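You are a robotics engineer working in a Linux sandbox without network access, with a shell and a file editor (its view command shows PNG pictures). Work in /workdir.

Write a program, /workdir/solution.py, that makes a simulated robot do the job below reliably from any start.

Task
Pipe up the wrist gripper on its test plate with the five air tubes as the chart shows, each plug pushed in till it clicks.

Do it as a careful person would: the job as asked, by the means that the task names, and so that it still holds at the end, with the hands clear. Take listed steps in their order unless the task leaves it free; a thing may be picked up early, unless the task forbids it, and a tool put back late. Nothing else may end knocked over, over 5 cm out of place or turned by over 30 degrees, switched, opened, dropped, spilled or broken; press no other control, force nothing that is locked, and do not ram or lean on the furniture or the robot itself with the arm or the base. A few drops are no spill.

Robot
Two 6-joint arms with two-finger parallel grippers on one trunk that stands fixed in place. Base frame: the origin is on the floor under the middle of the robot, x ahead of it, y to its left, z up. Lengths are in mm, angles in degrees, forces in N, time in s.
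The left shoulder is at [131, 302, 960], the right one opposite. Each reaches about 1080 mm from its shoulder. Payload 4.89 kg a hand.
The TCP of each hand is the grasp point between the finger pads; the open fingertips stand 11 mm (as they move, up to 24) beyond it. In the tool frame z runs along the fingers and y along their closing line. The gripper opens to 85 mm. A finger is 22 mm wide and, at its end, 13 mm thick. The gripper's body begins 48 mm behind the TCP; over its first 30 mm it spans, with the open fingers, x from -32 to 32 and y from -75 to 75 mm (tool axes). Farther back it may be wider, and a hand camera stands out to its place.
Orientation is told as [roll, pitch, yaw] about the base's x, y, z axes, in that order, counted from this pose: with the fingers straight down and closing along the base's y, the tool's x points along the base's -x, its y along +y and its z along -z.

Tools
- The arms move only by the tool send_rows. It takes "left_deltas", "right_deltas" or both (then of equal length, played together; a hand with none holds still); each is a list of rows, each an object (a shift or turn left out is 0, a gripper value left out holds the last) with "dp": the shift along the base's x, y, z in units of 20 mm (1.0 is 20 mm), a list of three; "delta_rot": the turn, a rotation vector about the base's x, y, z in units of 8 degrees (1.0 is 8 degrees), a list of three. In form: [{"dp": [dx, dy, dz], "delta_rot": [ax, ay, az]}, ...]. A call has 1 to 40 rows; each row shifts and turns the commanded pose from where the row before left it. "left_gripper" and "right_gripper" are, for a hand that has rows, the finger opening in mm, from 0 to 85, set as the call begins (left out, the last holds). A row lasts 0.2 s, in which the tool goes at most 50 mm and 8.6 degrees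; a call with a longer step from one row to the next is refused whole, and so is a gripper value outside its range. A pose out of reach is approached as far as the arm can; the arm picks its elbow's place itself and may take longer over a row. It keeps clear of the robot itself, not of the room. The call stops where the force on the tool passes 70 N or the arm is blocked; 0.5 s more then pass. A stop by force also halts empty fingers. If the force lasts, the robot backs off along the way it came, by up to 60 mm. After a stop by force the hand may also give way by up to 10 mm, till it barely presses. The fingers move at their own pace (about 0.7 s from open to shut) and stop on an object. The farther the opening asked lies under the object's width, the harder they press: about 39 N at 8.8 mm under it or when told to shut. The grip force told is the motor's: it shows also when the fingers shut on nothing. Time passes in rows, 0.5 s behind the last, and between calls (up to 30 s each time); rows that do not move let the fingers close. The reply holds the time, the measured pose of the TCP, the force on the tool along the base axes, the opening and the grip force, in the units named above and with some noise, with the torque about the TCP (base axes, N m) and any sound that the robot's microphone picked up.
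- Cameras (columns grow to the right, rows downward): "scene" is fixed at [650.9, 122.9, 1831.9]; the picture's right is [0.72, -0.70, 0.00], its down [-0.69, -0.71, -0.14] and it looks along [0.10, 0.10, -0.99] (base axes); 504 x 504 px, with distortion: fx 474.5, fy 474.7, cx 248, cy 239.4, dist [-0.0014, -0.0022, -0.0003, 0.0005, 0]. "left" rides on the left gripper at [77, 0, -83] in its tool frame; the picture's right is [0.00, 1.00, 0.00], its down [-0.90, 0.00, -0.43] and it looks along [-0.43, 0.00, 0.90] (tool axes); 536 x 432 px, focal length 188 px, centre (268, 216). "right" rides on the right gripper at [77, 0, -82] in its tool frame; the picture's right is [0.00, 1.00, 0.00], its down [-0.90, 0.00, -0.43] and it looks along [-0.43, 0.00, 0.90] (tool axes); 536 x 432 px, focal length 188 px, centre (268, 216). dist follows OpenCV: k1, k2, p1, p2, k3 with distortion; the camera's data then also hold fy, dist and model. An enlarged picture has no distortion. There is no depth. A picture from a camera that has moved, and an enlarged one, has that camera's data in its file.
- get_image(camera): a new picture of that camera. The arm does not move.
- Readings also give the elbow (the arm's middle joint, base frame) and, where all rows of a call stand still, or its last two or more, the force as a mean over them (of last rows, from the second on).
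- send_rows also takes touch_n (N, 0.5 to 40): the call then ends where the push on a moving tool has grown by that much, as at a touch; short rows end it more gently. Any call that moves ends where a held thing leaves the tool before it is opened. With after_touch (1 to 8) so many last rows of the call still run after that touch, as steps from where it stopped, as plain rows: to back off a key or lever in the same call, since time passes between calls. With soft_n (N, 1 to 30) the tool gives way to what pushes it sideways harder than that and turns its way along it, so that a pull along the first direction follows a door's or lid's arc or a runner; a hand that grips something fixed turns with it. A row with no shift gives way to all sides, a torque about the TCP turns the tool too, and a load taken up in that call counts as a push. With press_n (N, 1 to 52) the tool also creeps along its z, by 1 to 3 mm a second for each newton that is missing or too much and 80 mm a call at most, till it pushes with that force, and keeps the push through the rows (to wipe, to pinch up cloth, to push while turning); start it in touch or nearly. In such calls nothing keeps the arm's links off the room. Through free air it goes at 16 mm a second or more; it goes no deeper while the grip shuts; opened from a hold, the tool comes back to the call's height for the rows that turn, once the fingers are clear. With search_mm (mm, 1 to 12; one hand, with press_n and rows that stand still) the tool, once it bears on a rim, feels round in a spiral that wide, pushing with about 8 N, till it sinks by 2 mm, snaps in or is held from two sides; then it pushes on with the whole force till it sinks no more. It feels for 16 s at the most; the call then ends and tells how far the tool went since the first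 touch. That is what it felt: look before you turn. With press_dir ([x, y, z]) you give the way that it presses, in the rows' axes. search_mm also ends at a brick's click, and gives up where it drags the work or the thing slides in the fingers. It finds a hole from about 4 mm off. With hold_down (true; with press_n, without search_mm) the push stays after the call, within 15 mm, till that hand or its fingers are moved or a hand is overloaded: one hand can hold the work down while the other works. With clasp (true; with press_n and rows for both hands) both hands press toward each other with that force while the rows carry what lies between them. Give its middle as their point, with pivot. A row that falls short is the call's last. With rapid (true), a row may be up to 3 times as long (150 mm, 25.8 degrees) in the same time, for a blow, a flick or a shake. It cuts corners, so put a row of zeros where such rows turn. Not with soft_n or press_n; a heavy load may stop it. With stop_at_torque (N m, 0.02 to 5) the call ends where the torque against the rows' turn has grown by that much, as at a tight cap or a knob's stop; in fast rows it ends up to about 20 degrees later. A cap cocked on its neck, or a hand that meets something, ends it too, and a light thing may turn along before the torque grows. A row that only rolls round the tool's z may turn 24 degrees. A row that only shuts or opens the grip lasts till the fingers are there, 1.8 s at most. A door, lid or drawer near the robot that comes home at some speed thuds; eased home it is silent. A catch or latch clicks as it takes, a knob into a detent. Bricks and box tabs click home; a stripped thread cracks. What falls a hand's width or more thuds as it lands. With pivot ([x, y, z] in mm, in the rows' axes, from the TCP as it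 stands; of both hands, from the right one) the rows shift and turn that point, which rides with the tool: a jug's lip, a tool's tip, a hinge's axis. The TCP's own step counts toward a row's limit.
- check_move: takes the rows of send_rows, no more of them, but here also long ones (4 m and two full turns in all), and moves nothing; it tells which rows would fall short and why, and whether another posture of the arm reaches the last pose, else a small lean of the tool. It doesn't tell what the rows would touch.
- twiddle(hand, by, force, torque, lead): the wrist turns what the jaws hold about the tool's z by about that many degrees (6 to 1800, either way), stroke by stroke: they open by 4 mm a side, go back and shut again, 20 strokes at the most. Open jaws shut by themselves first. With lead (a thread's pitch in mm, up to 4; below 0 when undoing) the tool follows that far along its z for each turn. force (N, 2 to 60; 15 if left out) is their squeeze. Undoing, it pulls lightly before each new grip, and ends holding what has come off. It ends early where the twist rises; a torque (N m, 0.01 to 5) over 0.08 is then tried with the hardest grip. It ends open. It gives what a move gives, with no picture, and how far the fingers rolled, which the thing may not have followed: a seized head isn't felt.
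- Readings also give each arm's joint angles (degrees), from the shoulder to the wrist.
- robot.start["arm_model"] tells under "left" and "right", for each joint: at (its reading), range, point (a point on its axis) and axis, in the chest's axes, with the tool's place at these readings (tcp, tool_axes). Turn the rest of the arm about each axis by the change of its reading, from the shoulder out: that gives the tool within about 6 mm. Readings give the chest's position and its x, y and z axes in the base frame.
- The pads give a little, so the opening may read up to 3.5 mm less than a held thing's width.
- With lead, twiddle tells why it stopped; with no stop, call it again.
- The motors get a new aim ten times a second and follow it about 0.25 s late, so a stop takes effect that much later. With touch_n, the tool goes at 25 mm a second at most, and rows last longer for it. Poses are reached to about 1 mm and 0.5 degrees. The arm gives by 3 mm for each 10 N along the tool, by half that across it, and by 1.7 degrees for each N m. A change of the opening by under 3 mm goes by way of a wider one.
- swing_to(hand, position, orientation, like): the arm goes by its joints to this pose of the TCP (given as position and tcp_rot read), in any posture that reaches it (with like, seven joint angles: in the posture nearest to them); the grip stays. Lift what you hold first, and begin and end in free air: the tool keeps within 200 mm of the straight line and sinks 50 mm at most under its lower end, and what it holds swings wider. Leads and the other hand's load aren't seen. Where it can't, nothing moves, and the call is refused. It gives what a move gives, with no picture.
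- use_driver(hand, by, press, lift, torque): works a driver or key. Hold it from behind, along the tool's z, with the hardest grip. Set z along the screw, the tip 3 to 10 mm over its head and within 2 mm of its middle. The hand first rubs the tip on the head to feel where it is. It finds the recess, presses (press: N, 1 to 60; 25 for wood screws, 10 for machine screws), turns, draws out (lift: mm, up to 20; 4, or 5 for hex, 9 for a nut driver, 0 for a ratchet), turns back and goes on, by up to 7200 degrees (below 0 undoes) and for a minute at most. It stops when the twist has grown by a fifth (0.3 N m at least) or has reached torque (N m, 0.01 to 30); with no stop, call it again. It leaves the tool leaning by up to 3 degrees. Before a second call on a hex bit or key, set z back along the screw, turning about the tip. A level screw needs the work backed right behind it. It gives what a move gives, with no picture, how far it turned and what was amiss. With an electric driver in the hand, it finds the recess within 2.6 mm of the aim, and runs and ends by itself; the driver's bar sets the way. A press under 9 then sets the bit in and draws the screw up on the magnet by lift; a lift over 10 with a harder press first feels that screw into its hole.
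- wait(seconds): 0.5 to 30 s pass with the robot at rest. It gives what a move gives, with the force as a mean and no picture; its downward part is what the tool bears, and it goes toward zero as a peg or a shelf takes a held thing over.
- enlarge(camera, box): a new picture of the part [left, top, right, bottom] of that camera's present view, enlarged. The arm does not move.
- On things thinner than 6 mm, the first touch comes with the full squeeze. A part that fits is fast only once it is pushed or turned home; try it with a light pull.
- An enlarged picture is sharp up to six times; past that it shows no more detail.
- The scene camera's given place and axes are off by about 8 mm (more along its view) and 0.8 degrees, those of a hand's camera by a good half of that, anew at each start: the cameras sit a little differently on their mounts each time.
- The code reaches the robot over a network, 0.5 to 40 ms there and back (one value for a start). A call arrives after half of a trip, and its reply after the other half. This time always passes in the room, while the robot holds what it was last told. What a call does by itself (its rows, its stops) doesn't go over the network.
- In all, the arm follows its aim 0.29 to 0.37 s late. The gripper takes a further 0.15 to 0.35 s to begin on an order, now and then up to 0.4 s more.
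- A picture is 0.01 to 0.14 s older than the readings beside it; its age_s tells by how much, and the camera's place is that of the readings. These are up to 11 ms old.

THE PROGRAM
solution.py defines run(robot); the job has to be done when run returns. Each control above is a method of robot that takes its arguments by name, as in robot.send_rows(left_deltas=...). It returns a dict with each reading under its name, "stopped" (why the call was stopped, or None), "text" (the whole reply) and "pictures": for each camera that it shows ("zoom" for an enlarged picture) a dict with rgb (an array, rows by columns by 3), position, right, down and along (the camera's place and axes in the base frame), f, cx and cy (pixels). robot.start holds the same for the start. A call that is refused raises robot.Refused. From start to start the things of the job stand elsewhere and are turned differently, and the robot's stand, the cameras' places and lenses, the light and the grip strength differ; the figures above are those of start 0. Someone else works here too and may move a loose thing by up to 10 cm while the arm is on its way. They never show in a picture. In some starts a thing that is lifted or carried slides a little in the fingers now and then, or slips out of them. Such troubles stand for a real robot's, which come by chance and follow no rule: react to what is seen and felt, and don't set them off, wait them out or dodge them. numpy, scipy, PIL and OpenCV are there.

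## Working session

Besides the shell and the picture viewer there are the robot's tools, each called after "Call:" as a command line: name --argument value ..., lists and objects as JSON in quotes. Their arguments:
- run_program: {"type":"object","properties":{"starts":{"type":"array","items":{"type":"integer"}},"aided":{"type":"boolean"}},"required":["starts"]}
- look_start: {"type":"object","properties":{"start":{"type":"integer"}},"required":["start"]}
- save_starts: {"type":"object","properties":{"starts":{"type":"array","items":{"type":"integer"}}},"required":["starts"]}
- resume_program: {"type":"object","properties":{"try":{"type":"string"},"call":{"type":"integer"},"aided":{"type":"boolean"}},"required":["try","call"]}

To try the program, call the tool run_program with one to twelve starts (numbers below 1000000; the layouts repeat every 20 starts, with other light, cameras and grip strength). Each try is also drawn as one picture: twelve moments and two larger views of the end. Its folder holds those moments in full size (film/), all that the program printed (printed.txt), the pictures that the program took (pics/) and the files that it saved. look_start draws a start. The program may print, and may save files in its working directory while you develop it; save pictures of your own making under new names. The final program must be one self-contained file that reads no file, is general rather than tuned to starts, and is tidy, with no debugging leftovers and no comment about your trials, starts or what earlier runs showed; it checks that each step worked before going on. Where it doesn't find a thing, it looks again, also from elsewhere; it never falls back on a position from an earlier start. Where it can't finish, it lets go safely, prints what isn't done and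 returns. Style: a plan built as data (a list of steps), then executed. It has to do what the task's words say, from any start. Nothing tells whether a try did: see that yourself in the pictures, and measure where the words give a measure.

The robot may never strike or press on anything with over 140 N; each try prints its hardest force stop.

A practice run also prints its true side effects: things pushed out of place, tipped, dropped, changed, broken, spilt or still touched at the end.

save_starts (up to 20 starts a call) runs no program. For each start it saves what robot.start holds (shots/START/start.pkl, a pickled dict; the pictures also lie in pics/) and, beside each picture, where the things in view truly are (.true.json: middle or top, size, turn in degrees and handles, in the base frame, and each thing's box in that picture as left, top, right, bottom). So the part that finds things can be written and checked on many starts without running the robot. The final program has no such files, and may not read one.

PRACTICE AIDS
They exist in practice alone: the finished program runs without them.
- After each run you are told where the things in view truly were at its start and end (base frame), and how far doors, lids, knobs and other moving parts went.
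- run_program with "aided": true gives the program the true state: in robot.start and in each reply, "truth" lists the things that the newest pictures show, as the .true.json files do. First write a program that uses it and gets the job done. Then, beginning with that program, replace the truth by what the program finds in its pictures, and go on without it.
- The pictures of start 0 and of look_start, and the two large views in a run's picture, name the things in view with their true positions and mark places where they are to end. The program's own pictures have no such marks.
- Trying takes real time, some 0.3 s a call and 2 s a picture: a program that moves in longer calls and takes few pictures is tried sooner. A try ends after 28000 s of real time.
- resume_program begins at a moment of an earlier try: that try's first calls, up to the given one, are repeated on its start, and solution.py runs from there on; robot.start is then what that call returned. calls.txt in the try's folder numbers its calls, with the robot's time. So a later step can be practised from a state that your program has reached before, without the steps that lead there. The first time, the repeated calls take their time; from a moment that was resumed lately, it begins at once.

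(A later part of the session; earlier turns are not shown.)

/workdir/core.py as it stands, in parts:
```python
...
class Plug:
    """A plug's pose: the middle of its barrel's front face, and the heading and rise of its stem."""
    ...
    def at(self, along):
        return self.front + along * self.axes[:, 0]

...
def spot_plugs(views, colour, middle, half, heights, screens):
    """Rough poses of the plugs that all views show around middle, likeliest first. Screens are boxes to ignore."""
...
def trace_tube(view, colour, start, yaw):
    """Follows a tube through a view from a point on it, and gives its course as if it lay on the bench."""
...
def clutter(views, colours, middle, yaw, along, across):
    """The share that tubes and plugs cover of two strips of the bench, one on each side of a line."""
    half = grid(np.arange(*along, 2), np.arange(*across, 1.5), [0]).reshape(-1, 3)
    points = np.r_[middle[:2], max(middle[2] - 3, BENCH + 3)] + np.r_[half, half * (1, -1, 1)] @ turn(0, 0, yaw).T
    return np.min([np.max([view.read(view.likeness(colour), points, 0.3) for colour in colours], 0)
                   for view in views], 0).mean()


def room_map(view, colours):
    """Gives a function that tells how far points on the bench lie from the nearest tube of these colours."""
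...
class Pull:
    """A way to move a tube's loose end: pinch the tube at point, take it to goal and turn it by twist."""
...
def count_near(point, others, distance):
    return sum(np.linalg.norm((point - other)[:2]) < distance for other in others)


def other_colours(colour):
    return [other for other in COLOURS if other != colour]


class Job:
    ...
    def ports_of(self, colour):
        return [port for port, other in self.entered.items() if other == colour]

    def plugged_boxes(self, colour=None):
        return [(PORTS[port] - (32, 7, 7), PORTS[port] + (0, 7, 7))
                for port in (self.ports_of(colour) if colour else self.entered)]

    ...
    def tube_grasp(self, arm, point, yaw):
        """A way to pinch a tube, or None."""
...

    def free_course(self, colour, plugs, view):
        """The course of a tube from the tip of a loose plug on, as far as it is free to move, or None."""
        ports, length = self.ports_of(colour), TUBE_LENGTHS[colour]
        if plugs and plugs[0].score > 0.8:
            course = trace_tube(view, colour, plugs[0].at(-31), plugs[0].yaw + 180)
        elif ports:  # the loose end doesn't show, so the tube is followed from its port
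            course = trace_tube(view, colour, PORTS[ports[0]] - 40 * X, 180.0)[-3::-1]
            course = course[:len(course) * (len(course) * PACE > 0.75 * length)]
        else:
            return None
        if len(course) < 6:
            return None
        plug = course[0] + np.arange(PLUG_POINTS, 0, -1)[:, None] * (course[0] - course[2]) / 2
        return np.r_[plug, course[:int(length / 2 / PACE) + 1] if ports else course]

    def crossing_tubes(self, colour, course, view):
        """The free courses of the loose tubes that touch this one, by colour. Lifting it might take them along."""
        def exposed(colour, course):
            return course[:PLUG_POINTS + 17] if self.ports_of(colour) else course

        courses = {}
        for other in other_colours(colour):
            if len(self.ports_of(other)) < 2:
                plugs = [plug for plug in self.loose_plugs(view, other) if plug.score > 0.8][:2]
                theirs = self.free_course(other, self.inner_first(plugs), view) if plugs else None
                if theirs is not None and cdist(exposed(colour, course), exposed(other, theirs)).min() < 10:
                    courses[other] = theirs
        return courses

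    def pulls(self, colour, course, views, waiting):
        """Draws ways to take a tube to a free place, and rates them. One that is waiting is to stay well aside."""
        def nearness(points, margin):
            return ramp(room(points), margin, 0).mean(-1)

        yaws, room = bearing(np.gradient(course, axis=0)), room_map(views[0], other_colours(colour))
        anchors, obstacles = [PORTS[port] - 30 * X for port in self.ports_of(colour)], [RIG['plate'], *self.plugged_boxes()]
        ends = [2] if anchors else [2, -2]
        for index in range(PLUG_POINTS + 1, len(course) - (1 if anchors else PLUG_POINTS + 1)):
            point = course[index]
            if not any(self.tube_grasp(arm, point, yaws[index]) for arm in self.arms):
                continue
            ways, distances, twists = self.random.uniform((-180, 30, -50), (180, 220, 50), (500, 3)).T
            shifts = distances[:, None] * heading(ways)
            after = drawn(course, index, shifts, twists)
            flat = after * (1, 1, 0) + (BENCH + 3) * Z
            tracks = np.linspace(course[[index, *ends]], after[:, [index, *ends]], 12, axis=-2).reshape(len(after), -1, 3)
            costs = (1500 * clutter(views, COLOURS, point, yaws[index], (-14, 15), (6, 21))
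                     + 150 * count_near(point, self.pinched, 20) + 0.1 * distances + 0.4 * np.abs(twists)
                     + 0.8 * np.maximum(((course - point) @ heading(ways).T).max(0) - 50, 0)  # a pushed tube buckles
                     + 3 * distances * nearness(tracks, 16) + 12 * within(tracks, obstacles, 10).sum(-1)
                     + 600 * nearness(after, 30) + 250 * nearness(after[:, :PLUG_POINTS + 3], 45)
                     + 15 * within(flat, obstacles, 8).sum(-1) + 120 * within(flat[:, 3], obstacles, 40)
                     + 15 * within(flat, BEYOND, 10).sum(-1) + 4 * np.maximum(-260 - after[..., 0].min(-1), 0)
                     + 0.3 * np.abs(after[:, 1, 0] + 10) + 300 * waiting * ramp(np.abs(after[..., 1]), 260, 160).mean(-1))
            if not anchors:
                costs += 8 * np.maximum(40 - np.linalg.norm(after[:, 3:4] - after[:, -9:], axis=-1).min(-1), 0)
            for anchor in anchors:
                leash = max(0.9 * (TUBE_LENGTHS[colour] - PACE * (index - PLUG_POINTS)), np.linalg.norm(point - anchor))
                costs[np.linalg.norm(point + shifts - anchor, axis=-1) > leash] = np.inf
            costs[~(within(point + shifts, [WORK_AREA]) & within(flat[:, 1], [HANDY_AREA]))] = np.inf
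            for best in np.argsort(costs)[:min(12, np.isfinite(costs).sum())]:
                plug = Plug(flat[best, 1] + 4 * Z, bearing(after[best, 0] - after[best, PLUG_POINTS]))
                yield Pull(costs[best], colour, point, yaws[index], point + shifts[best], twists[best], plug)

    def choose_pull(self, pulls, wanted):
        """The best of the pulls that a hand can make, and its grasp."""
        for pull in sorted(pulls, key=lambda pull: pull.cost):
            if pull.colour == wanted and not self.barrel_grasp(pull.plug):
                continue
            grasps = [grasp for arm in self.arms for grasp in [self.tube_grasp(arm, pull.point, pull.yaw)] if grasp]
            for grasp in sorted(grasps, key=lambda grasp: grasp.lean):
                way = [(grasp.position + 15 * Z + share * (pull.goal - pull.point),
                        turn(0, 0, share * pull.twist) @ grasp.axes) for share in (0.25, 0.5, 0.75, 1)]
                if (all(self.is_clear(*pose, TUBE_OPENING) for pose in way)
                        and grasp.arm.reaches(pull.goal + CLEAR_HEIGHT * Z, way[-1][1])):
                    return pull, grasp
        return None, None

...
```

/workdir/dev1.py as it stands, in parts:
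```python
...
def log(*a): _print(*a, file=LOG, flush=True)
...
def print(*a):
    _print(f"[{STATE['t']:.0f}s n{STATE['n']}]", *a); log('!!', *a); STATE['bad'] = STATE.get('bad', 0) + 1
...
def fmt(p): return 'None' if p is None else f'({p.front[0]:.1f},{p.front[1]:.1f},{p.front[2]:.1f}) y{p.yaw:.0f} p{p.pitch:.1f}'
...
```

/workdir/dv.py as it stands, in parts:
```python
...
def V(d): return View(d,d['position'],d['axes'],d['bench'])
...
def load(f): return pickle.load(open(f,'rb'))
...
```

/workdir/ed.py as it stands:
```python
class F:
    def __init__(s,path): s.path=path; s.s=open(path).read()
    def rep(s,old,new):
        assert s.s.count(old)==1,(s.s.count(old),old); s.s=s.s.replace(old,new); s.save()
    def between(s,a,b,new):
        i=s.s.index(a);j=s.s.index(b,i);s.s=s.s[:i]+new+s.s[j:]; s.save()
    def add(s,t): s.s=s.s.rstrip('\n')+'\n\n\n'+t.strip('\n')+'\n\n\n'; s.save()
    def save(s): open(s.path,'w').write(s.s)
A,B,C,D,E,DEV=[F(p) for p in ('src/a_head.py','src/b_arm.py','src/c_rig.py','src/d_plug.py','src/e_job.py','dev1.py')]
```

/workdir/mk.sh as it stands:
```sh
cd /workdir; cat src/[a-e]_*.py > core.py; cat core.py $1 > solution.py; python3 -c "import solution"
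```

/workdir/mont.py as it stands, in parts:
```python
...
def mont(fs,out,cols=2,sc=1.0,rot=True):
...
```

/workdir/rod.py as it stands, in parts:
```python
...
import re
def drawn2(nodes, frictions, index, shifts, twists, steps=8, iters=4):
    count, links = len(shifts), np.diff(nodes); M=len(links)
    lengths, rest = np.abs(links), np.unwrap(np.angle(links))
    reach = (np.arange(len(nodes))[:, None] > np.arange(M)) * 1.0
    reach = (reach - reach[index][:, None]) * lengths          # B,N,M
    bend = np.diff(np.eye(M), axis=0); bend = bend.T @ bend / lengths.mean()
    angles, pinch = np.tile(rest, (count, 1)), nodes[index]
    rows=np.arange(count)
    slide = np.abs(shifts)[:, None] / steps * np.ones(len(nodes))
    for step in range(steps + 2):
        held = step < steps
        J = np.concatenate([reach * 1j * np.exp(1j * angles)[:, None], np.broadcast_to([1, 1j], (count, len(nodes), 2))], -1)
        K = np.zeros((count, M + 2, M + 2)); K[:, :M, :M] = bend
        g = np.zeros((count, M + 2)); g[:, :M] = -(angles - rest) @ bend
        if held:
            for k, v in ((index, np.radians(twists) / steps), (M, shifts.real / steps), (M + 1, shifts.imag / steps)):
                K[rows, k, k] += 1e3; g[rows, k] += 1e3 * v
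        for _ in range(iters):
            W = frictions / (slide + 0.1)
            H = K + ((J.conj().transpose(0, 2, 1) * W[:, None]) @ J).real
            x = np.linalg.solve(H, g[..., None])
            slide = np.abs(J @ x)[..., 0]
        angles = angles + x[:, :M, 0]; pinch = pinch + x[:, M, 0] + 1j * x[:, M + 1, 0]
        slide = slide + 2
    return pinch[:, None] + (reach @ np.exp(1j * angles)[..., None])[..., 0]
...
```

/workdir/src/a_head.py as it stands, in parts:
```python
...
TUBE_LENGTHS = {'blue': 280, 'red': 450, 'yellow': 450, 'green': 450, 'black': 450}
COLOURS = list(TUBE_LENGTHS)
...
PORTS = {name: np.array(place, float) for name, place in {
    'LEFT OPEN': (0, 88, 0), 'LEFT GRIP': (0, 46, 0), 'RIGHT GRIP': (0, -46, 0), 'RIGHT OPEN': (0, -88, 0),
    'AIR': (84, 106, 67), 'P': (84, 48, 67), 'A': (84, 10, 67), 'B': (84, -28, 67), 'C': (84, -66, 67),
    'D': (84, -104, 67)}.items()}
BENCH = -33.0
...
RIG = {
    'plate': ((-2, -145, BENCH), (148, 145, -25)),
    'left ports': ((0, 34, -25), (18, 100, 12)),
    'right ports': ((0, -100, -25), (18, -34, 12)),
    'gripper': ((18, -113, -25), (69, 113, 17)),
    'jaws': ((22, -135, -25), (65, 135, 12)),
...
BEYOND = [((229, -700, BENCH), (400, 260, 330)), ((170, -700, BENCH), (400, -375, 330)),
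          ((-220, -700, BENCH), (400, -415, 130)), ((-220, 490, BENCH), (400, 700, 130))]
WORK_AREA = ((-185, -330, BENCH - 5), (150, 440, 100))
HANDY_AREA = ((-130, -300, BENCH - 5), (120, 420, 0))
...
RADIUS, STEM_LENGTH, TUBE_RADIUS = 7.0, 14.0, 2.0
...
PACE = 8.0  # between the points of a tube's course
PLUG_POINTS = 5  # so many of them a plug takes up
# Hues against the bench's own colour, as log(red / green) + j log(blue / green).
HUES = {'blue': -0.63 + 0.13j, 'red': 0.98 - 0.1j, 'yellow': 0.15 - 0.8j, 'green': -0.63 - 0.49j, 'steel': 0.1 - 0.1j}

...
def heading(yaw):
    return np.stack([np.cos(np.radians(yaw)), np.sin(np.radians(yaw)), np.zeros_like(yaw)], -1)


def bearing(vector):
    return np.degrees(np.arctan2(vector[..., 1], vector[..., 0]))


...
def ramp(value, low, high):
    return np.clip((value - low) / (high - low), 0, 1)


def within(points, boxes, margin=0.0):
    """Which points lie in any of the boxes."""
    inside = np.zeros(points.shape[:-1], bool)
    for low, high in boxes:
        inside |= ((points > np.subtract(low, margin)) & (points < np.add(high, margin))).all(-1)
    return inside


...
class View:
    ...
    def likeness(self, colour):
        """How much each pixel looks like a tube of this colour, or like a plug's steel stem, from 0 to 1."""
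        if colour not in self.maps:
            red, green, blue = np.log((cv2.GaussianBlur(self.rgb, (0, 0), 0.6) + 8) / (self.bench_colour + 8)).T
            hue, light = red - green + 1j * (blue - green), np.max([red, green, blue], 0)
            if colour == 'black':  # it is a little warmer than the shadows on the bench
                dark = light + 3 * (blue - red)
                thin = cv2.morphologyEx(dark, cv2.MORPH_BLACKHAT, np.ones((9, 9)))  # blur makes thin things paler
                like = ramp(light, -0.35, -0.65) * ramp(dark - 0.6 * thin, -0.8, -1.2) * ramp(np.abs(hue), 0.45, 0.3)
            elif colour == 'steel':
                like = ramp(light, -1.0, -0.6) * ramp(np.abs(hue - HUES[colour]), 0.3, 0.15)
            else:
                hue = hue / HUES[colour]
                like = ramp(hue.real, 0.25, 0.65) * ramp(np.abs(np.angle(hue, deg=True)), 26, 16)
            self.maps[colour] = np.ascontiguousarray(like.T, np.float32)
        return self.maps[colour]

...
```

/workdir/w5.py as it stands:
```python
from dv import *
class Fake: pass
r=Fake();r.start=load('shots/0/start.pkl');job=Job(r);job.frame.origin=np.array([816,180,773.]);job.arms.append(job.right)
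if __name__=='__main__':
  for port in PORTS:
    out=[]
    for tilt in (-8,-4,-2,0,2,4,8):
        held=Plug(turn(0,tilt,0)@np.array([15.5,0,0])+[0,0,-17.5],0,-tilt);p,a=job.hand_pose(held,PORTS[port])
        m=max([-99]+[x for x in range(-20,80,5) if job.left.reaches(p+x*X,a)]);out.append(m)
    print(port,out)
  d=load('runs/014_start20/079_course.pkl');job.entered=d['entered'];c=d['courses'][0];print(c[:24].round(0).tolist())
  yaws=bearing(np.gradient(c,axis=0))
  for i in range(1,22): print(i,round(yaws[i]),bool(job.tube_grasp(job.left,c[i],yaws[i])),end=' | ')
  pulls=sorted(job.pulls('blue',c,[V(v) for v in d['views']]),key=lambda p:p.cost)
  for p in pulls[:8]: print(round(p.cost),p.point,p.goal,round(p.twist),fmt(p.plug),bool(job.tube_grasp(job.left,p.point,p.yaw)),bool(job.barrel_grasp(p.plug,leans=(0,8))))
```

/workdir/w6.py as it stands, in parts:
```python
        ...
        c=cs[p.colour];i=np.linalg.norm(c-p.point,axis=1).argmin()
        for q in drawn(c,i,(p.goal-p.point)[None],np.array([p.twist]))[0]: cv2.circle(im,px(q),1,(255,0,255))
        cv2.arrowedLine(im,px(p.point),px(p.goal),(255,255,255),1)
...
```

View /workdir/v/a.png

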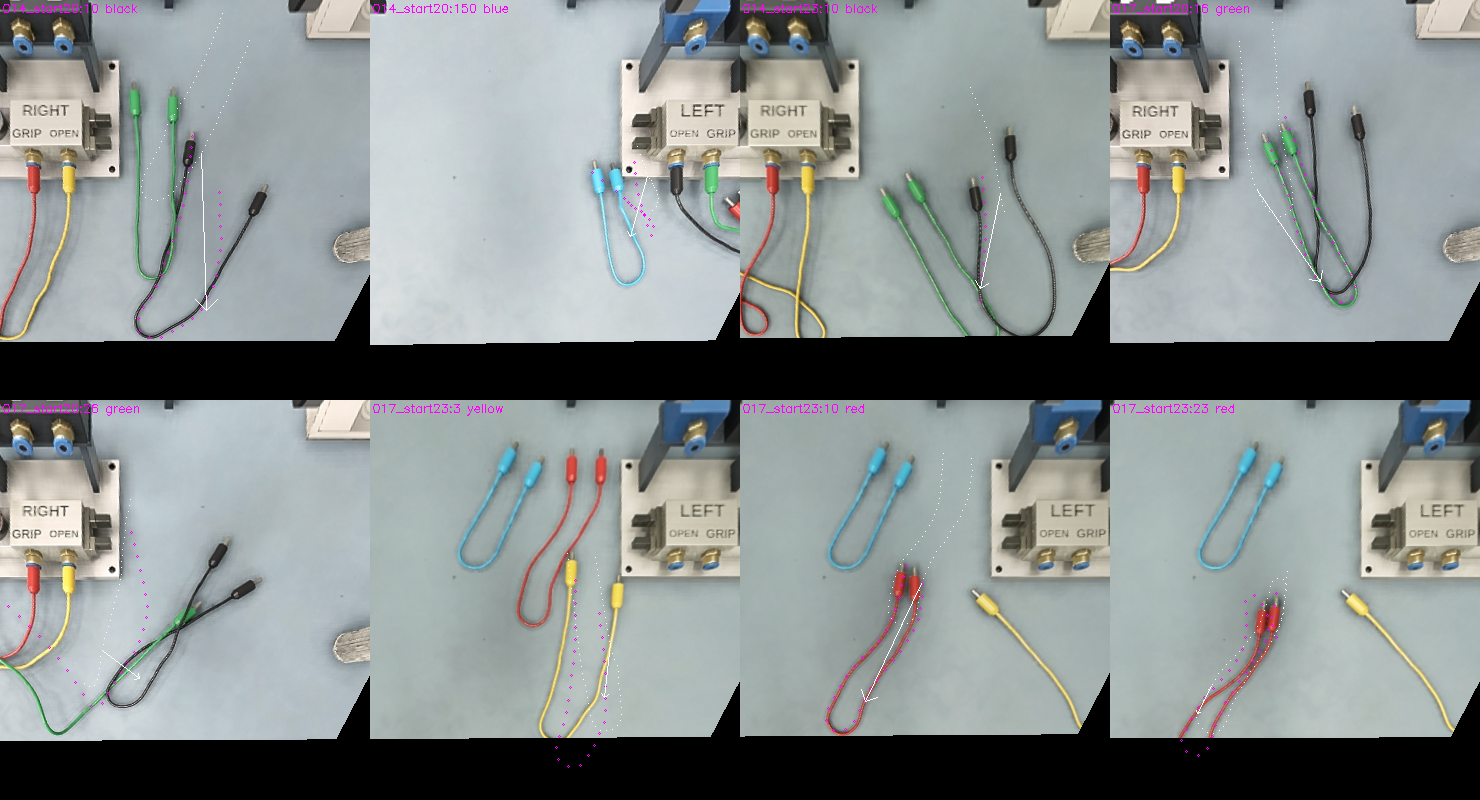

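```bash
cd /workdir && python3 - <<'EOF'
from ed import *
D.s=D.s[:D.s.index('def drawn')]
D.add('''
def drawn(nodes, frictions, pinches, shifts, twists, steps=7):
    """Where the nodes of a tube (x + jy) come to lie after each of a batch of pulls.

    The tube is a springy rod that slides on the bench; the frictions are given against its bending stiffness.
    """
    count, links = len(pinches), len(nodes) - 1
    lengths, rest = np.abs(np.diff(nodes)), np.unwrap(np.angle(np.diff(nodes)))
    spans = np.tri(links + 1, links, -1)
    spans = (spans - spans[pinches][:, None]) * lengths
    # The unknowns are the turn of each link and the shift of the pinched node.
    bends = np.diff(np.eye(links, links + 2), axis=0)
    stiffness = bends.T @ bends / lengths.mean()
    driven = np.eye(links + 2)[pinches] + np.r_[np.zeros(links), 1, 1]
    drive = np.c_[np.tile(np.radians(twists)[:, None], links), shifts.real, shifts.imag] / steps
    state, slides = np.zeros((count, links + 2)), np.ones((count, links + 1))
    for grip in [1000] * steps + [0, 0]:
        rates = np.concatenate([1j * spans * np.exp(1j * (rest + state[:, None, :links])),
                                np.tile([1, 1j], (count, links + 1, 1))], -1)
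        rates, slides = np.concatenate([rates.real, rates.imag], 1), slides + 5
        for _ in range(3):
            drag = rates.transpose(0, 2, 1) * np.tile(frictions / (slides + 0.1), 2)[:, None] @ rates
            change = np.linalg.solve(stiffness + drag + grip * driven[:, None] * np.eye(links + 2),
                                     (grip * driven * drive - state @ stiffness)[..., None])
            slides = np.hypot(*np.split((rates @ change)[..., 0], 2, axis=1))
        state += change[..., 0]
    places = (spans * np.exp(1j * (rest + state[:, None, :links]))).sum(-1)
    return places + (nodes[pinches] + state[:, links:] @ (1, 1j))[:, None]


def after_pulls(course, anchors, indices, shifts, twists):
    """Every second point of a course after each of a batch of pulls; anchors holds its other end's place, if fixed."""
    points = course[::2]
    frictions = np.full(len(points), TUBE_FRICTION)
    frictions[:3] = PLUG_FRICTION
    for anchor in anchors:
        points = np.r_[points, np.linspace(points[-1], anchor, 9)[1:]]
        frictions = np.r_[frictions, np.zeros(6), 1, 1]
    frictions[-3:] = np.maximum(frictions[-3:], PLUG_FRICTION)
    nodes = drawn(points @ (1, 1j, 0), frictions, indices // 2, shifts @ (1, 1j, 0), twists)[:, :len(course[::2])]
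    return np.stack([nodes.real, nodes.imag, np.full(nodes.shape, BENCH + RADIUS)], -1)
''')
A.rep("PLUG_POINTS = 5  # so many of them a plug takes up\n","PLUG_POINTS = 5  # so many of them a plug takes up\nTUBE_FRICTION, PLUG_FRICTION = 1.5e-5, 1e-4  # on the bench, for each 16 mm, over the bending stiffness\n")
E.between("    def free_course","    def crossing_tubes",'''    def free_course(self, colour, plugs, view):
        """The course of a tube from the tip of a loose plug on, as far as it is free to move, or None."""
        ports, length = self.ports_of(colour), int(TUBE_LENGTHS[colour] / PACE)
        legs = [trace_tube(view, colour, plug.at(-31), plug.yaw + 180) for plug in plugs if plug.score > 0.8]
        if ports and not legs:  # the loose end doesn't show, so the tube is followed from its port
            course = trace_tube(view, colour, PORTS[ports[0]] - 40 * X, 180.0)
            legs = [course[-3::-1]] if len(course) > 0.75 * length else []
        if ports or len(legs) == 2:
            legs = [leg[:length // 2 - 1] for leg in legs]
        legs = [np.r_[leg[0] + np.arange(PLUG_POINTS, 0, -1)[:, None] * (leg[0] - leg[2]) / 2, leg] for leg in legs]
        return np.concatenate([leg[::way] for leg, way in zip(legs, (1, -1))]) if legs else None

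''')
E.between("    def pulls","    def choose_pull",'''    def pulls(self, colour, course, views, waiting):
        """Draws ways to take a tube to a free place, and rates them. One that is waiting is to stay well aside."""
        def nearness(points, margin):
            return ramp(room(points), margin, 0).mean(-1)

        def sweeping(starts, ends):
            tracks = np.linspace(starts, ends, 14, axis=1)
            return np.linalg.norm(ends - starts, axis=-1) * (
                3 * nearness(tracks, 16) + 2 * within(tracks, obstacles, 8).mean(-1))

        yaws, room = bearing(np.gradient(course, axis=0)), room_map(views[0], other_colours(colour))
        anchors, obstacles = [PORTS[port] - 30 * X for port in self.ports_of(colour)], [RIG['plate'], *self.plugged_boxes()]
        crowding = np.full(len(course), np.inf)
        for i in range(PLUG_POINTS + 1, len(course) - (1 if anchors else PLUG_POINTS + 1), 2):
            if any(self.tube_grasp(arm, course[i], yaws[i]) for arm in self.arms):
                crowding[i] = (1500 * clutter(views, COLOURS, course[i], yaws[i], (-14, 15), (6, 21))
                               + 150 * count_near(course[i], self.pinched, 20))
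        indices = self.random.integers(len(course), size=20000)
        ways, distances, twists = self.random.uniform((-180, 30, -50), (180, 220, 50), (len(indices), 3)).T
        goals = course[indices] + distances[:, None] * heading(ways)
        pushed = (heading(ways) @ course.T).max(1) - (heading(ways) * course[indices]).sum(1)
        costs = crowding[indices] + sweeping(course[indices], goals) + 0.8 * np.maximum(pushed - 50, 0)
        costs[~within(goals, [WORK_AREA])] = np.inf
        for anchor in anchors:
            leash = 0.9 * (TUBE_LENGTHS[colour] - PACE * (indices - PLUG_POINTS))
            costs[np.linalg.norm(goals - anchor, axis=1) > leash] = np.inf
        chosen = np.argsort(costs + self.random.uniform(0, 150, len(costs)))[:min(900, np.isfinite(costs).sum())]
        if not len(chosen):
            return []
        indices, goals, twists = indices[chosen], goals[chosen], twists[chosen]
        after = after_pulls(course, anchors, indices, goals - course[indices], twists)
        barrel, before = after[:, 1], np.broadcast_to(course[[2, -2]], (len(after), 2, 3))
        costs = (costs[chosen] + 0.1 * distances[chosen] + 0.3 * np.abs(twists) + sweeping(before[:, 0], barrel)
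                 + 600 * nearness(after, 30) + 250 * nearness(after[:, :4], 45)
                 + 30 * within(after, obstacles + BEYOND, 8).sum(-1) + 120 * within(barrel, obstacles, 45)
                 + 2 * np.maximum(-270 - after[..., 0].min(-1), 0) + 0.3 * np.abs(barrel[:, 0] + 20)
                 + 300 * waiting * ramp(np.abs(after[..., 1]), 260, 160).mean(-1))
        if not anchors:  # the two legs have to stay apart
            gaps = np.linalg.norm(after[:, :6, None] - after[:, None, -7:], axis=-1)
            costs += (sweeping(before[:, 1], after[:, -1]) + 8 * np.maximum(42 - gaps[:, 1].min(-1), 0)
                      + 10 * np.maximum(15 - gaps.min((1, 2)), 0))
        return [Pull(cost, colour, course[i], yaws[i], goal, twist, Plug(points[0], bearing(points[0] - points[2])))
                for cost, i, goal, twist, points in zip(costs, indices, goals, twists, after)
                if within(points[0], [HANDY_AREA])]

''')
EOF
sh mk.sh dev1.py; rm -f log.txt; sed -i 's/drawn(c,i,(p.goal-p.point)\[None\],np.array(\[p.twist\]))\[0\]/after_pulls(c,[PORTS[k]-30*X for k in job.ports_of(p.colour)],np.array([i]),(p.goal-p.point)[None],np.array([p.twist]))[0]/' w6.py
python3 w6.py 017/20:15 017/20:25 017/20:27 017/23:2 017/23:9 017/23:11 014/20:79 014/20:19 014/23:9 017/20:8 017/20:17 014/20:9 | sed 's/array//g'
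```

```text
017/20:15 ['green', 'black'] ('black', 'right', 70, ([  24.5, -248.7,  -29. ]), ([-156.2, -321.8]), -3, '(115.1,-270.0,-26.0) y2 p0.0') 8.1
017/20:25 ['green', 'black'] ('black', 'left', 63, ([ -16.8, -169.7,  -27. ]), ([-130.6, -275. ]), 40, '(10.9,-244.0,-26.0) y12 p0.0') 6.1
017/20:27 ['green', 'black'] ('black', 'left', 111, ([-158.3, -172.1,  -31. ]), ([-174.7, -211.3]), -35, '(50.7,-281.6,-26.0) y-13 p0.0') 6.9
017/23:2 ['yellow', 'red'] ('red', 'left', 30, ([ -0.6, 267.5, -31. ]), ([-167.6,  406.9]), 6, '(-3.6,262.4,-26.0) y-21 p0.0') 9.3
017/23:9 ['red'] ('red', 'left', 31, ([-14.2, 272.2, -31. ]), ([-179. ,  341.6]), 18, '(20.3,233.4,-26.0) y-12 p0.0') 6.6
017/23:11 ['red'] ('red', 'left', 85, ([-40.5, 243.6, -31. ]), ([-50.9, 210.1]), -11, '(-3.3,205.8,-26.0) y-9 p0.0') 6.6
014/20:79 ['blue'] ('blue', 'left', 40, ([-20.4, 139.7, -17. ]), ([-24.8, 192.1]), -36, '(18.0,189.4,-26.0) y-35 p0.0') 3.7
014/20:19 ['green', 'black'] ('black', 'right', 97, ([ -66.6, -139.5,  -31. ]), ([  37. , -273.3]), 50, '(101.9,-284.1,-26.0) y-5 p0.0') 7.8
014/23:9 ['black'] ('black', 'right', 178, ([  10.2, -323.5,  -31. ]), ([-103.9, -304.5]), 38, '(3.2,-268.6,-26.0) y21 p0.0') 5.6
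017/20:8 ['yellow'] ('yellow', 'left', 37, ([-69.1, 125.3, -31. ]), ([ -8.8, 200.4]), 12, '(21.7,253.8,-26.0) y62 p0.0') 5.6
017/20:17 ['green', 'black'] ('green', 'left', 34, ([ -63.3, -234.8,  -31. ]), ([-174.9, -114.1]), -14, '(-46.7,-160.4,-26.0) y-33 p0.0') 8.2
014/20:9 ['black', 'green'] ('black', 'right', 56, ([  25.5, -249.1,  -29. ]), ([-168.8, -308. ]), 22, '(77.8,-260.6,-26.0) y2 p0.0') 10.9
```

View /workdir/v/a.png

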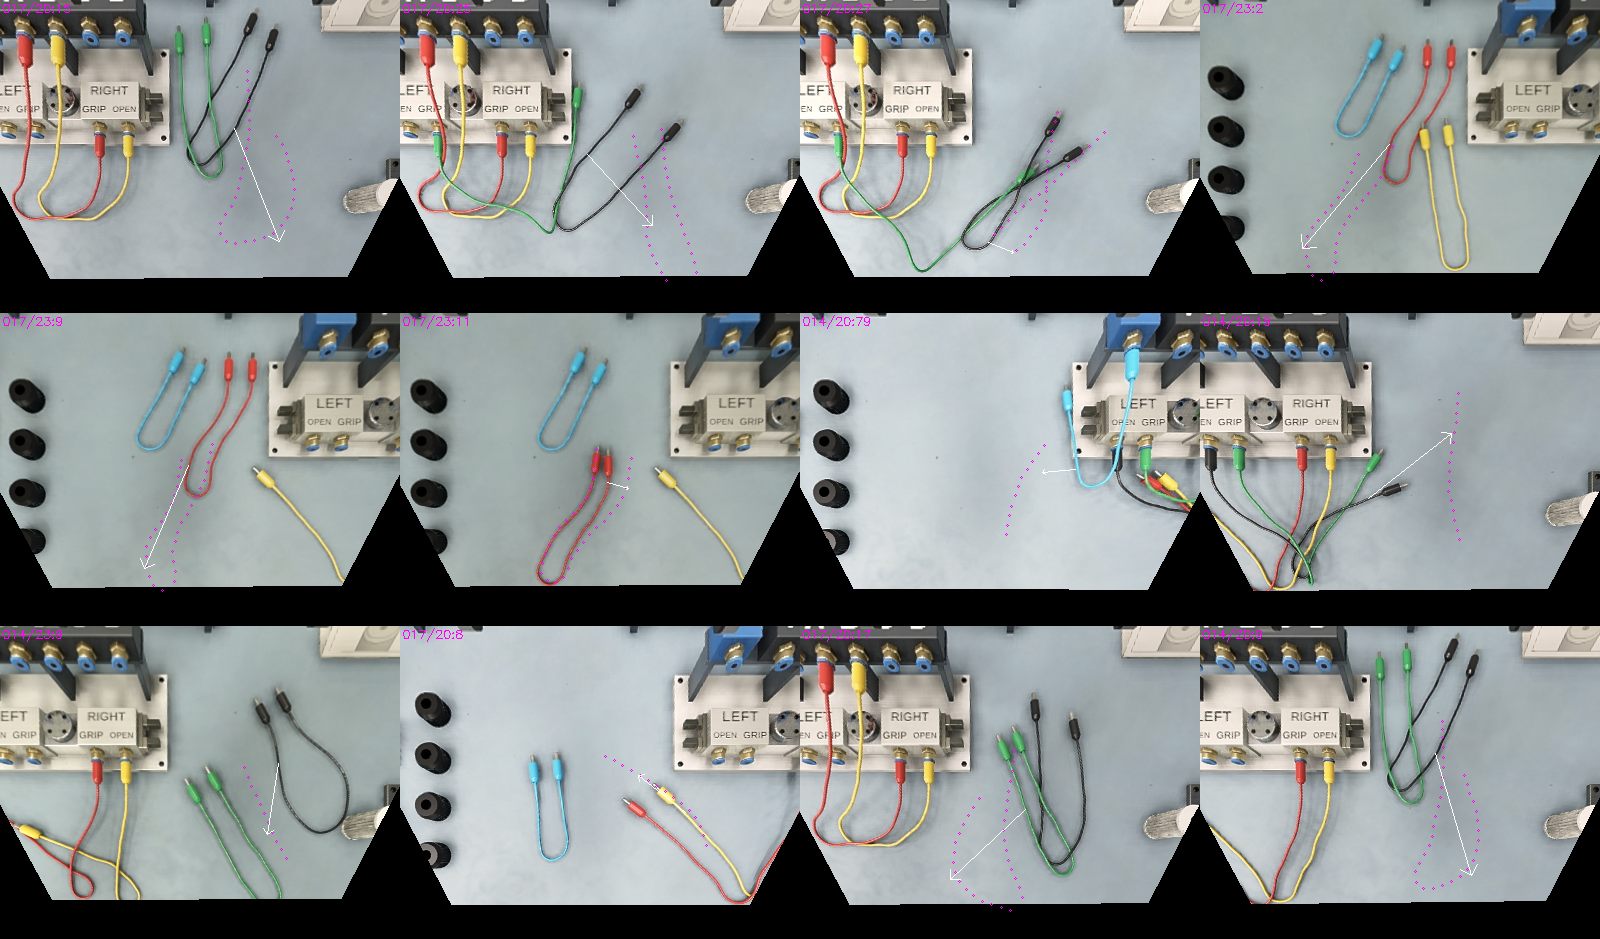

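```bash
cd /workdir && python3 - <<'EOF'
from w5 import *
d=load('runs/014_start23/009_course.pkl');job.entered=d['entered'];ims=[]
for v in d['views']:
    v=V(v);print([(fmt(p),round(p.score,2)) for p in spot_plugs([v],'black',(0,-190),(240,330),[BENCH+RADIUS],[*RIG.values(),*BEYOND])])
    ims+=[cv2.resize(v.rgb.astype(np.uint8)[100:380,0:250],None,fx=1.6,fy=1.6),cv2.resize(np.dstack([v.likeness('black')*255]*3).astype(np.uint8)[100:380,0:250],None,fx=1.6,fy=1.6)]
mont(ims,'v/a.png',4,1,rot=False)
EOF
```

```text
[('(103.2,-288.2,-26.0) y30 p0.0', np.float32(1.11)), ('(121.2,-321.2,-26.0) y30 p0.0', np.float32(1.1))]
[('(101.5,-294.5,-26.0) y15 p0.0', np.float32(1.01)), ('(122.5,-326.0,-26.0) y15 p0.0', np.float32(0.95))]
```

View /workdir/v/a.png

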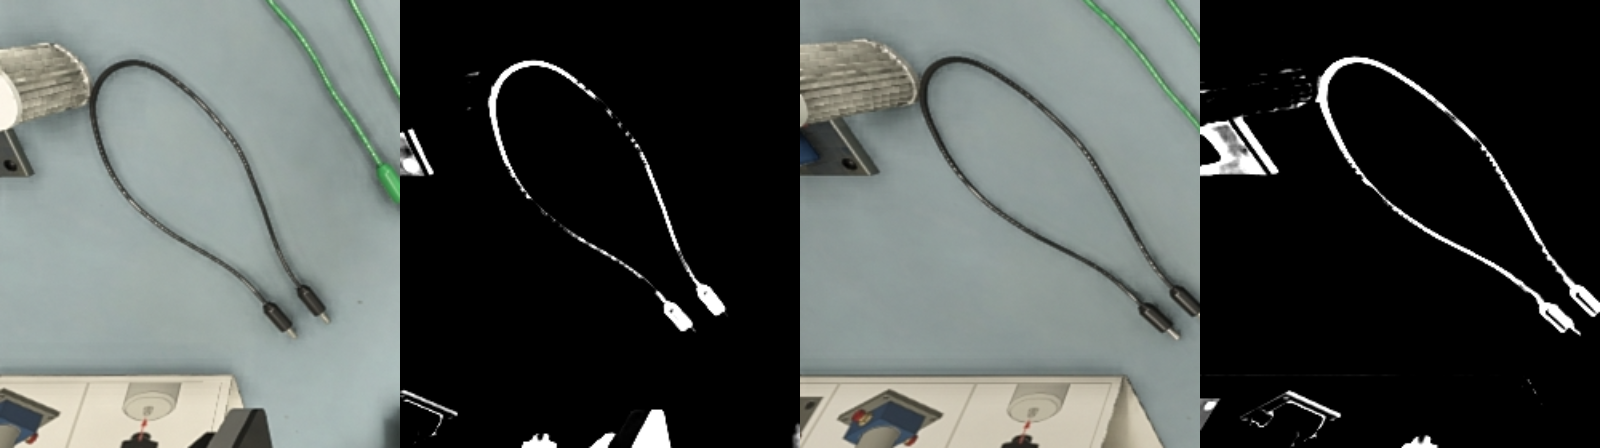

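```bash
cd /workdir && python3 - <<'EOF'
from w5 import *
def feats(v):
    red, green, blue = np.log((cv2.GaussianBlur(v.rgb, (0, 0), 0.6) + 8) / (v.bench_colour + 8)).T
    hue, light = red - green + 1j * (blue - green), np.max([red, green, blue], 0);dark = light + 3 * (blue - red)
    thin = cv2.morphologyEx(dark, cv2.MORPH_BLACKHAT, np.ones((9, 9)));return light.T,dark.T,thin.T,np.abs(hue).T,(red-blue).T
d=load('runs/014_start23/009_course.pkl');v=V(d['views'][0]);F=feats(v)
for row in list(range(160,200,8))+list(range(225,280,8)):
    a,b=(110,180) if row<200 else (70,165);c=a+F[0][row,a:b].argmin();print(row,c,[round(float(f[row,c]),2) for f in F],round(float(v.likeness('black')[row,c]),2))
ims=[]
for f in ('014_start23/009_course','017_start20/024_over','014_start23/032_over','014_start20/038_over'):
    d=load(f'runs/{f}.pkl');v=V(d.get('view') or d['views'][0]);light,dark,thin,hue,warm=feats(v)
    new=ramp(light,-0.25,-0.5)*ramp(dark-0.9*thin,-0.8,-1.2)*ramp(hue,0.45,0.3)
    ims+=[np.dstack([new*255,v.likeness('black')*255,v.likeness('black')*255]).astype(np.uint8)[::-1,::-1]]
mont(ims,'v/a.png',4,0.75,rot=False)
EOF
```

```text
160 120 [-0.75, -0.92, 0.92, 0.04, 0.06] 1.0
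168 130 [-0.53, -0.75, 0.77, 0.05, 0.08] 0.59
176 137 [-0.49, -0.71, 0.73, 0.05, 0.07] 0.41
184 141 [-0.54, -0.71, 0.68, 0.04, 0.05] 0.51
192 149 [-0.59, -0.8, 0.75, 0.05, 0.07] 0.79
225 162 [-0.93, -1.1, 1.04, 0.05, 0.06] 1.0
233 164 [-0.62, -0.68, 0.62, 0.02, 0.02] 0.56
241 102 [-0.46, -0.58, 0.56, 0.03, 0.04] 0.11
249 113 [-0.78, -0.98, 0.96, 0.05, 0.06] 1.0
257 127 [-0.7, -0.89, 0.88, 0.05, 0.07] 1.0
265 141 [-0.55, -0.7, 0.67, 0.04, 0.05] 0.5
273 151 [-0.54, -0.75, 0.68, 0.05, 0.07] 0.57
```

View /workdir/v/a.png

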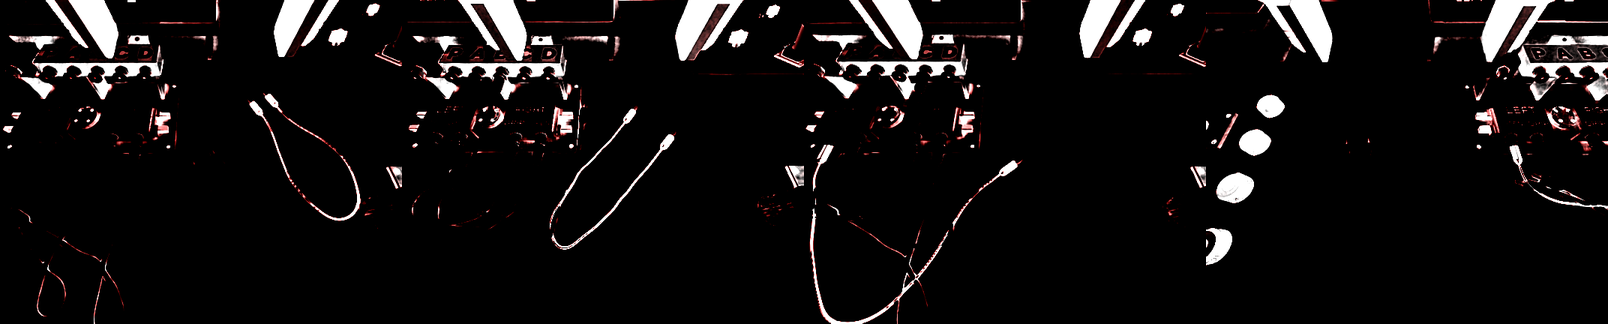

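```bash
cd /workdir && cat w3.py; python3 w3.py | tail -12 | cut -c1-150; python3 - <<'EOF'
from ed import *
A.rep("""                like = ramp(light, -0.35, -0.65) * ramp(dark - 0.6 * thin, -0.8, -1.2) * ramp(np.abs(hue), 0.45, 0.3)
""","""                thin *= 0.5 + 0.6 * ramp(cv2.dilate(np.abs(hue), np.ones((5, 5))), 0.45, 0.25)  # not a tube's shadow
                like = ramp(light, -0.25, -0.55) * ramp(dark - thin, -0.8, -1.2) * ramp(np.abs(hue), 0.45, 0.3)
""")
EOF
sh mk.sh dev1.py; rm -f log.txt; echo; python3 w3.py | tail -12 | cut -c1-150; python3 w6.py 014/23:9 | sed 's/array//g'
```

```text
from dv import *
for f in sorted(glob.glob('runs/01[0-9]*/*_close.pkl')):
    d=load(f)
    if d['colour']!='black':continue
    views=[V(v) for v in d['views']];plug=P(d['plug'])
    gs=spot_plugs(views,'black',plug.at(HOLD)[:2],(50,50),BENCH+RADIUS+np.arange(0,31,6),[])
    print(f,'true',fmt(P(d.get('true'))),[(fmt(p),round(m,2)) for p,m in [fit_plug(g,views,'black') for g in gs]])
for f in sorted(glob.glob('runs/01[0-9]*/*_held.pkl')):
    d=load(f)
    if d['colour']!='black' or not d.get('local'):continue
    p,m=fit_held(P(d['held']),V(d['view']),'black');print(f,fmt(P(d['true'])),fmt(p),round(m,2))
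runs/014_start23/165_close.pkl true (-96.3,-133.1,-20.9) y-53 p0.0 [('(-95.5,-132.7,-22.5) y-51 p-7.5', np.float64(0.6))]
runs/014_start23/187_close.pkl true (-52.7,-210.4,-25.9) y-55 p0.0 [('(-52.3,-210.4,-27.3) y-55 p-3.4', np.float64(0.8))]
runs/017_start20/031_close.pkl true (2.3,-308.3,-25.9) y-76 p0.0 [('(2.4,-308.8,-26.7) y-76 p-1.7', np.float64(0.91))]
runs/012_start23/018_held.pkl (15.8,-0.3,-18.6) y0 p-1.5 (15.7,0.2,-18.0) y-0 p-3.1 0.89
runs/012_start23/029_held.pkl (16.2,0.1,-23.1) y0 p-12.9 (16.2,0.2,-23.5) y-0 p-12.9 0.87
runs/014_start20/013_held.pkl (14.9,-0.1,-20.9) y0 p-8.1 (14.5,-0.1,-20.5) y-0 p-9.0 0.73
runs/014_start20/037_held.pkl (15.2,0.1,-17.8) y0 p-0.2 (15.0,-0.1,-17.4) y-0 p-1.9 0.86
runs/014_start23/013_held.pkl (15.4,0.6,-17.0) y0 p0.1 (14.8,-0.1,-16.7) y0 p-0.8 0.82
runs/014_start23/023_held.pkl (15.8,0.3,-17.0) y0 p1.2 (18.0,0.2,-19.3) y-0 p1.5 0.86
runs/014_start23/166_held.pkl (14.6,-0.2,-15.7) y0 p16.7 (15.7,-0.2,-16.8) y-1 p16.8 0.73
runs/014_start23/188_held.pkl (16.9,0.5,-17.4) y0 p0.1 (15.5,-0.2,-16.9) y-0 p-1.8 0.93
runs/017_start20/032_held.pkl (16.3,-0.3,-20.0) y0 p-4.7 (14.9,-0.1,-19.0) y-0 p-6.1 0.82

runs/014_start23/165_close.pkl true (-96.3,-133.1,-20.9) y-53 p0.0 [('(-95.6,-132.6,-22.4) y-51 p-8.1', np.float64(0.61))]
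runs/014_start23/187_close.pkl true (-52.7,-210.4,-25.9) y-55 p0.0 [('(-52.3,-210.4,-27.2) y-55 p-3.4', np.float64(0.8))]
runs/017_start20/031_close.pkl true (2.3,-308.3,-25.9) y-76 p0.0 [('(2.5,-308.8,-26.8) y-76 p-1.8', np.float64(0.9))]
runs/012_start23/018_held.pkl (15.8,-0.3,-18.6) y0 p-1.5 (15.7,0.2,-18.0) y-0 p-3.1 0.89
runs/012_start23/029_held.pkl (16.2,0.1,-23.1) y0 p-12.9 (16.2,0.2,-23.5) y-0 p-12.9 0.87
runs/014_start20/013_held.pkl (14.9,-0.1,-20.9) y0 p-8.1 (14.5,-0.1,-20.5) y-0 p-8.9 0.7
runs/014_start20/037_held.pkl (15.2,0.1,-17.8) y0 p-0.2 (15.0,-0.1,-17.4) y-0 p-1.9 0.86
runs/014_start23/013_held.pkl (15.4,0.6,-17.0) y0 p0.1 (14.8,-0.1,-16.7) y0 p-0.8 0.82
runs/014_start23/023_held.pkl (15.8,0.3,-17.0) y0 p1.2 (18.0,0.2,-19.3) y-0 p1.5 0.86
runs/014_start23/166_held.pkl (14.6,-0.2,-15.7) y0 p16.7 (15.7,-0.2,-16.8) y-1 p16.8 0.73
runs/014_start23/188_held.pkl (16.9,0.5,-17.4) y0 p0.1 (15.6,-0.2,-16.9) y-0 p-1.8 0.93
runs/017_start20/032_held.pkl (16.3,-0.3,-20.0) y0 p-4.7 (14.9,-0.1,-19.0) y-0 p-6.1 0.82
014/23:9 ['black'] ('black', 'right', 43, ([  -3.5, -326.1,  -31. ]), ([ -66.5, -284.8]), -11, '(62.0,-295.4,-26.0) y-3 p0.0') 8.2
```

Call:
run_program --starts '[23,20,21]' --aided true

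```text
start 23: the program ran to its end; ended at 704 s after 427 calls; force stops 0; side effects: none; picture: runs/018_start23/film.png
truly, at the start (base frame, mm): blue air tube middle [882.0, 495.0, 743.0]; blue tube plug middle [969.0, 469.0, 747.0], turned -118.0 degrees; blue tube plug middle [951.0, 436.0, 747.0], turned -118.0 degrees; red air tube middle [844.0, 409.0, 743.0]; red tube plug middle [959.0, 389.0, 747.0], turned -92.0 degrees; red tube plug middle [958.0, 351.0, 747.0], turned -92.0 degrees; yellow air tube middle [708.0, 354.0, 743.0]; yellow tube plug middle [828.0, 393.0, 747.0], turned -80.0 degrees; yellow tube plug middle [834.0, 356.0, 747.0], turned -80.0 degrees; green air tube middle [682.0, -86.0, 743.0]; green tube plug middle [783.0, -4.0, 747.0], turned -59.0 degrees; green tube plug middle [803.0, -37.0, 747.0], turned -59.0 degrees; black air tube middle [806.0, -192.0, 743.0]; black tube plug middle [910.0, -114.0, 747.0], turned -62.0 degrees; black tube plug middle [928.0, -147.0, 747.0], turned -62.0 degrees; star knob middle [745.0, -380.0, 887.0], turned -90.0 degrees
truly, at the end (base frame, mm): blue air tube middle [810.0, 254.0, 826.0]; blue tube plug middle [892.0, 228.0, 840.0], turned -89.0 degrees; blue tube plug middle [892.0, 286.0, 840.0], turned -90.0 degrees; red air tube middle [784.0, 235.0, 785.0]; red tube plug middle [892.0, 190.0, 840.0], turned -90.0 degrees; red tube plug middle [808.0, 134.0, 773.0], turned -91.0 degrees; yellow air tube middle [752.0, 164.0, 775.0]; yellow tube plug middle [892.0, 152.0, 840.0], turned -90.0 degrees; yellow tube plug middle [808.0, 92.0, 773.0], turned -90.0 degrees; green air tube middle [744.0, 131.0, 776.0]; green tube plug middle [808.0, 226.0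, 773.0], turned -90.0 degrees; green tube plug middle [892.0, 114.0, 840.0], turned -90.0 degrees; black air tube middle [736.0, 147.0, 775.0]; black tube plug middle [808.0, 268.0, 773.0], turned -90.0 degrees; black tube plug middle [892.0, 76.0, 840.0], turned -90.0 degrees; star knob middle [745.0, -380.0, 887.0], turned -90.0 degrees
clicked 10 heard 10 real 1220 cpu 77

start 20: the program ran to its end; ended at 646 s after 400 calls; force stops 0; side effects: none; picture: runs/018_start20/film.png
truly, at the start (base frame, mm): blue air tube middle [732.0, 520.0, 743.0]; blue tube plug middle [818.0, 548.0, 747.0], turned -84.0 degrees; blue tube plug middle [822.0, 510.0, 747.0], turned -84.0 degrees; red air tube middle [864.0, 475.0, 743.0]; red tube plug middle [988.0, 495.0, 747.0], turned -90.0 degrees; red tube plug middle [988.0, 457.0, 747.0], turned -90.0 degrees; yellow air tube middle [725.0, 432.0, 743.0]; yellow tube plug middle [847.0, 403.0, 747.0], turned -112.0 degrees; yellow tube plug middle [833.0, 367.0, 747.0], turned -112.0 degrees; green air tube middle [860.0, -14.0, 745.0]; green tube plug middle [981.0, 19.0, 747.0], turned -87.0 degrees; green tube plug middle [995.0, -24.0, 747.0], turned -87.0 degrees; black air tube middle [878.0, -56.0, 744.0]; black tube plug middle [1011.0, -96.0, 747.0], turned -114.0 degrees; black tube plug middle [986.0, -130.0, 747.0], turned -109.0 degrees; star knob middle [745.0, -380.0, 887.0], turned -90.0 degrees
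truly, at the end (base frame, mm): blue air tube middle [811.0, 253.0, 824.0]; blue tube plug middle [892.0, 228.0, 840.0], turned -91.0 degrees; blue tube plug middle [892.0, 286.0, 840.0], turned -90.0 degrees; red air tube middle [766.0, 209.0, 769.0]; red tube plug middle [892.0, 190.0, 840.0], turned -90.0 degrees; red tube plug middle [808.0, 134.0, 773.0], turned -90.0 degrees; yellow air tube middle [755.0, 168.0, 776.0]; yellow tube plug middle [892.0, 152.0, 840.0], turned -90.0 degrees; yellow tube plug middle [808.0, 92.0, 773.0], turned -90.0 degrees; green air tube middle [743.0, 167.0, 774.0]; green tube plug middle [808.0, 226.0, 773.0], turned -90.0 degrees; green tube plug middle [892.0, 114.0, 840.0], turned -90.0 degrees; black air tube middle [748.0, 135.0, 782.0]; black tube plug middle [808.0, 268.0, 773.0], turned -90.0 degrees; black tube plug middle [892.0, 76.0, 840.0], turned -90.0 degrees; star knob middle [745.0, -380.0, 887.0], turned -90.0 degrees
clicked 10 heard 10 real 1214 cpu 72

start 21: the program ran to its end; ended at 452 s after 261 calls; force stops 0; side effects: none; picture: runs/018_start21/film.png
truly, at the start (base frame, mm): blue air tube middle [913.0, 427.0, 743.0]; blue tube plug middle [1004.0, 435.0, 747.0], turned -97.0 degrees; blue tube plug middle [999.0, 397.0, 747.0], turned -97.0 degrees; red air tube middle [773.0, 419.0, 743.0]; red tube plug middle [888.0, 472.0, 747.0], turned -73.0 degrees; red tube plug middle [897.0, 435.0, 747.0], turned -82.0 degrees; yellow air tube middle [763.0, 366.0, 744.0]; yellow tube plug middle [887.0, 379.0, 747.0], turned -88.0 degrees; yellow tube plug middle [888.0, 352.0, 747.0], turned -90.0 degrees; green air tube middle [658.0, 48.0, 744.0]; green tube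 plug middle [777.0, -8.0, 747.0], turned -124.0 degrees; green tube plug middle [755.0, -37.0, 747.0], turned -122.0 degrees; black air tube middle [714.0, -4.0, 743.0]; black tube plug middle [835.0, -68.0, 747.0], turned -128.0 degrees; black tube plug middle [810.0, -97.0, 747.0], turned -120.0 degrees; white element middle [725.0, -265.0, 776.0], turned -90.0 degrees
truly, at the end (base frame, mm): blue air tube middle [912.0, 428.0, 743.0]; blue tube plug middle [1003.0, 435.0, 747.0], turned -97.0 degrees; blue tube plug middle [997.0, 398.0, 747.0], turned -97.0 degrees; red air tube middle [680.0, 225.0, 746.0]; red tube plug middle [740.0, 384.0, 747.0], turned -33.0 degrees; red tube plug middle [807.0, 134.0, 773.0], turned -92.0 degrees; yellow air tube middle [684.0, 112.0, 749.0]; yellow tube plug middle [808.0, 92.0, 773.0], turned -90.0 degrees; yellow tube plug middle [794.0, 158.0, 747.0], turned -61.0 degrees; green air tube middle [657.0, 47.0, 744.0]; green tube plug middle [776.0, -9.0, 747.0], turned -124.0 degrees; green tube plug middle [755.0, -37.0, 747.0], turned -123.0 degrees; black air tube middle [714.0, -4.0, 743.0]; black tube plug middle [835.0, -68.0, 747.0], turned -128.0 degrees; black tube plug middle [810.0, -97.0, 747.0], turned -120.0 degrees; star knob middle [745.0, -380.0, 887.0], turned -90.0 degrees
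[149s n9] Taking the yellow tube: the fingers met something on the way down.
[370s n34] Taking the yellow tube: the fingers met something on the way down.
[395s n38] Taking the yellow tube: the fingers met something on the way down.
[446s n45] Taking the yellow tube: the fingers met something on the way down.
[448s n45] yellow B no yellow plug could be taken
ABORT
clicked 2 heard 2 real 773 cpu 57
```

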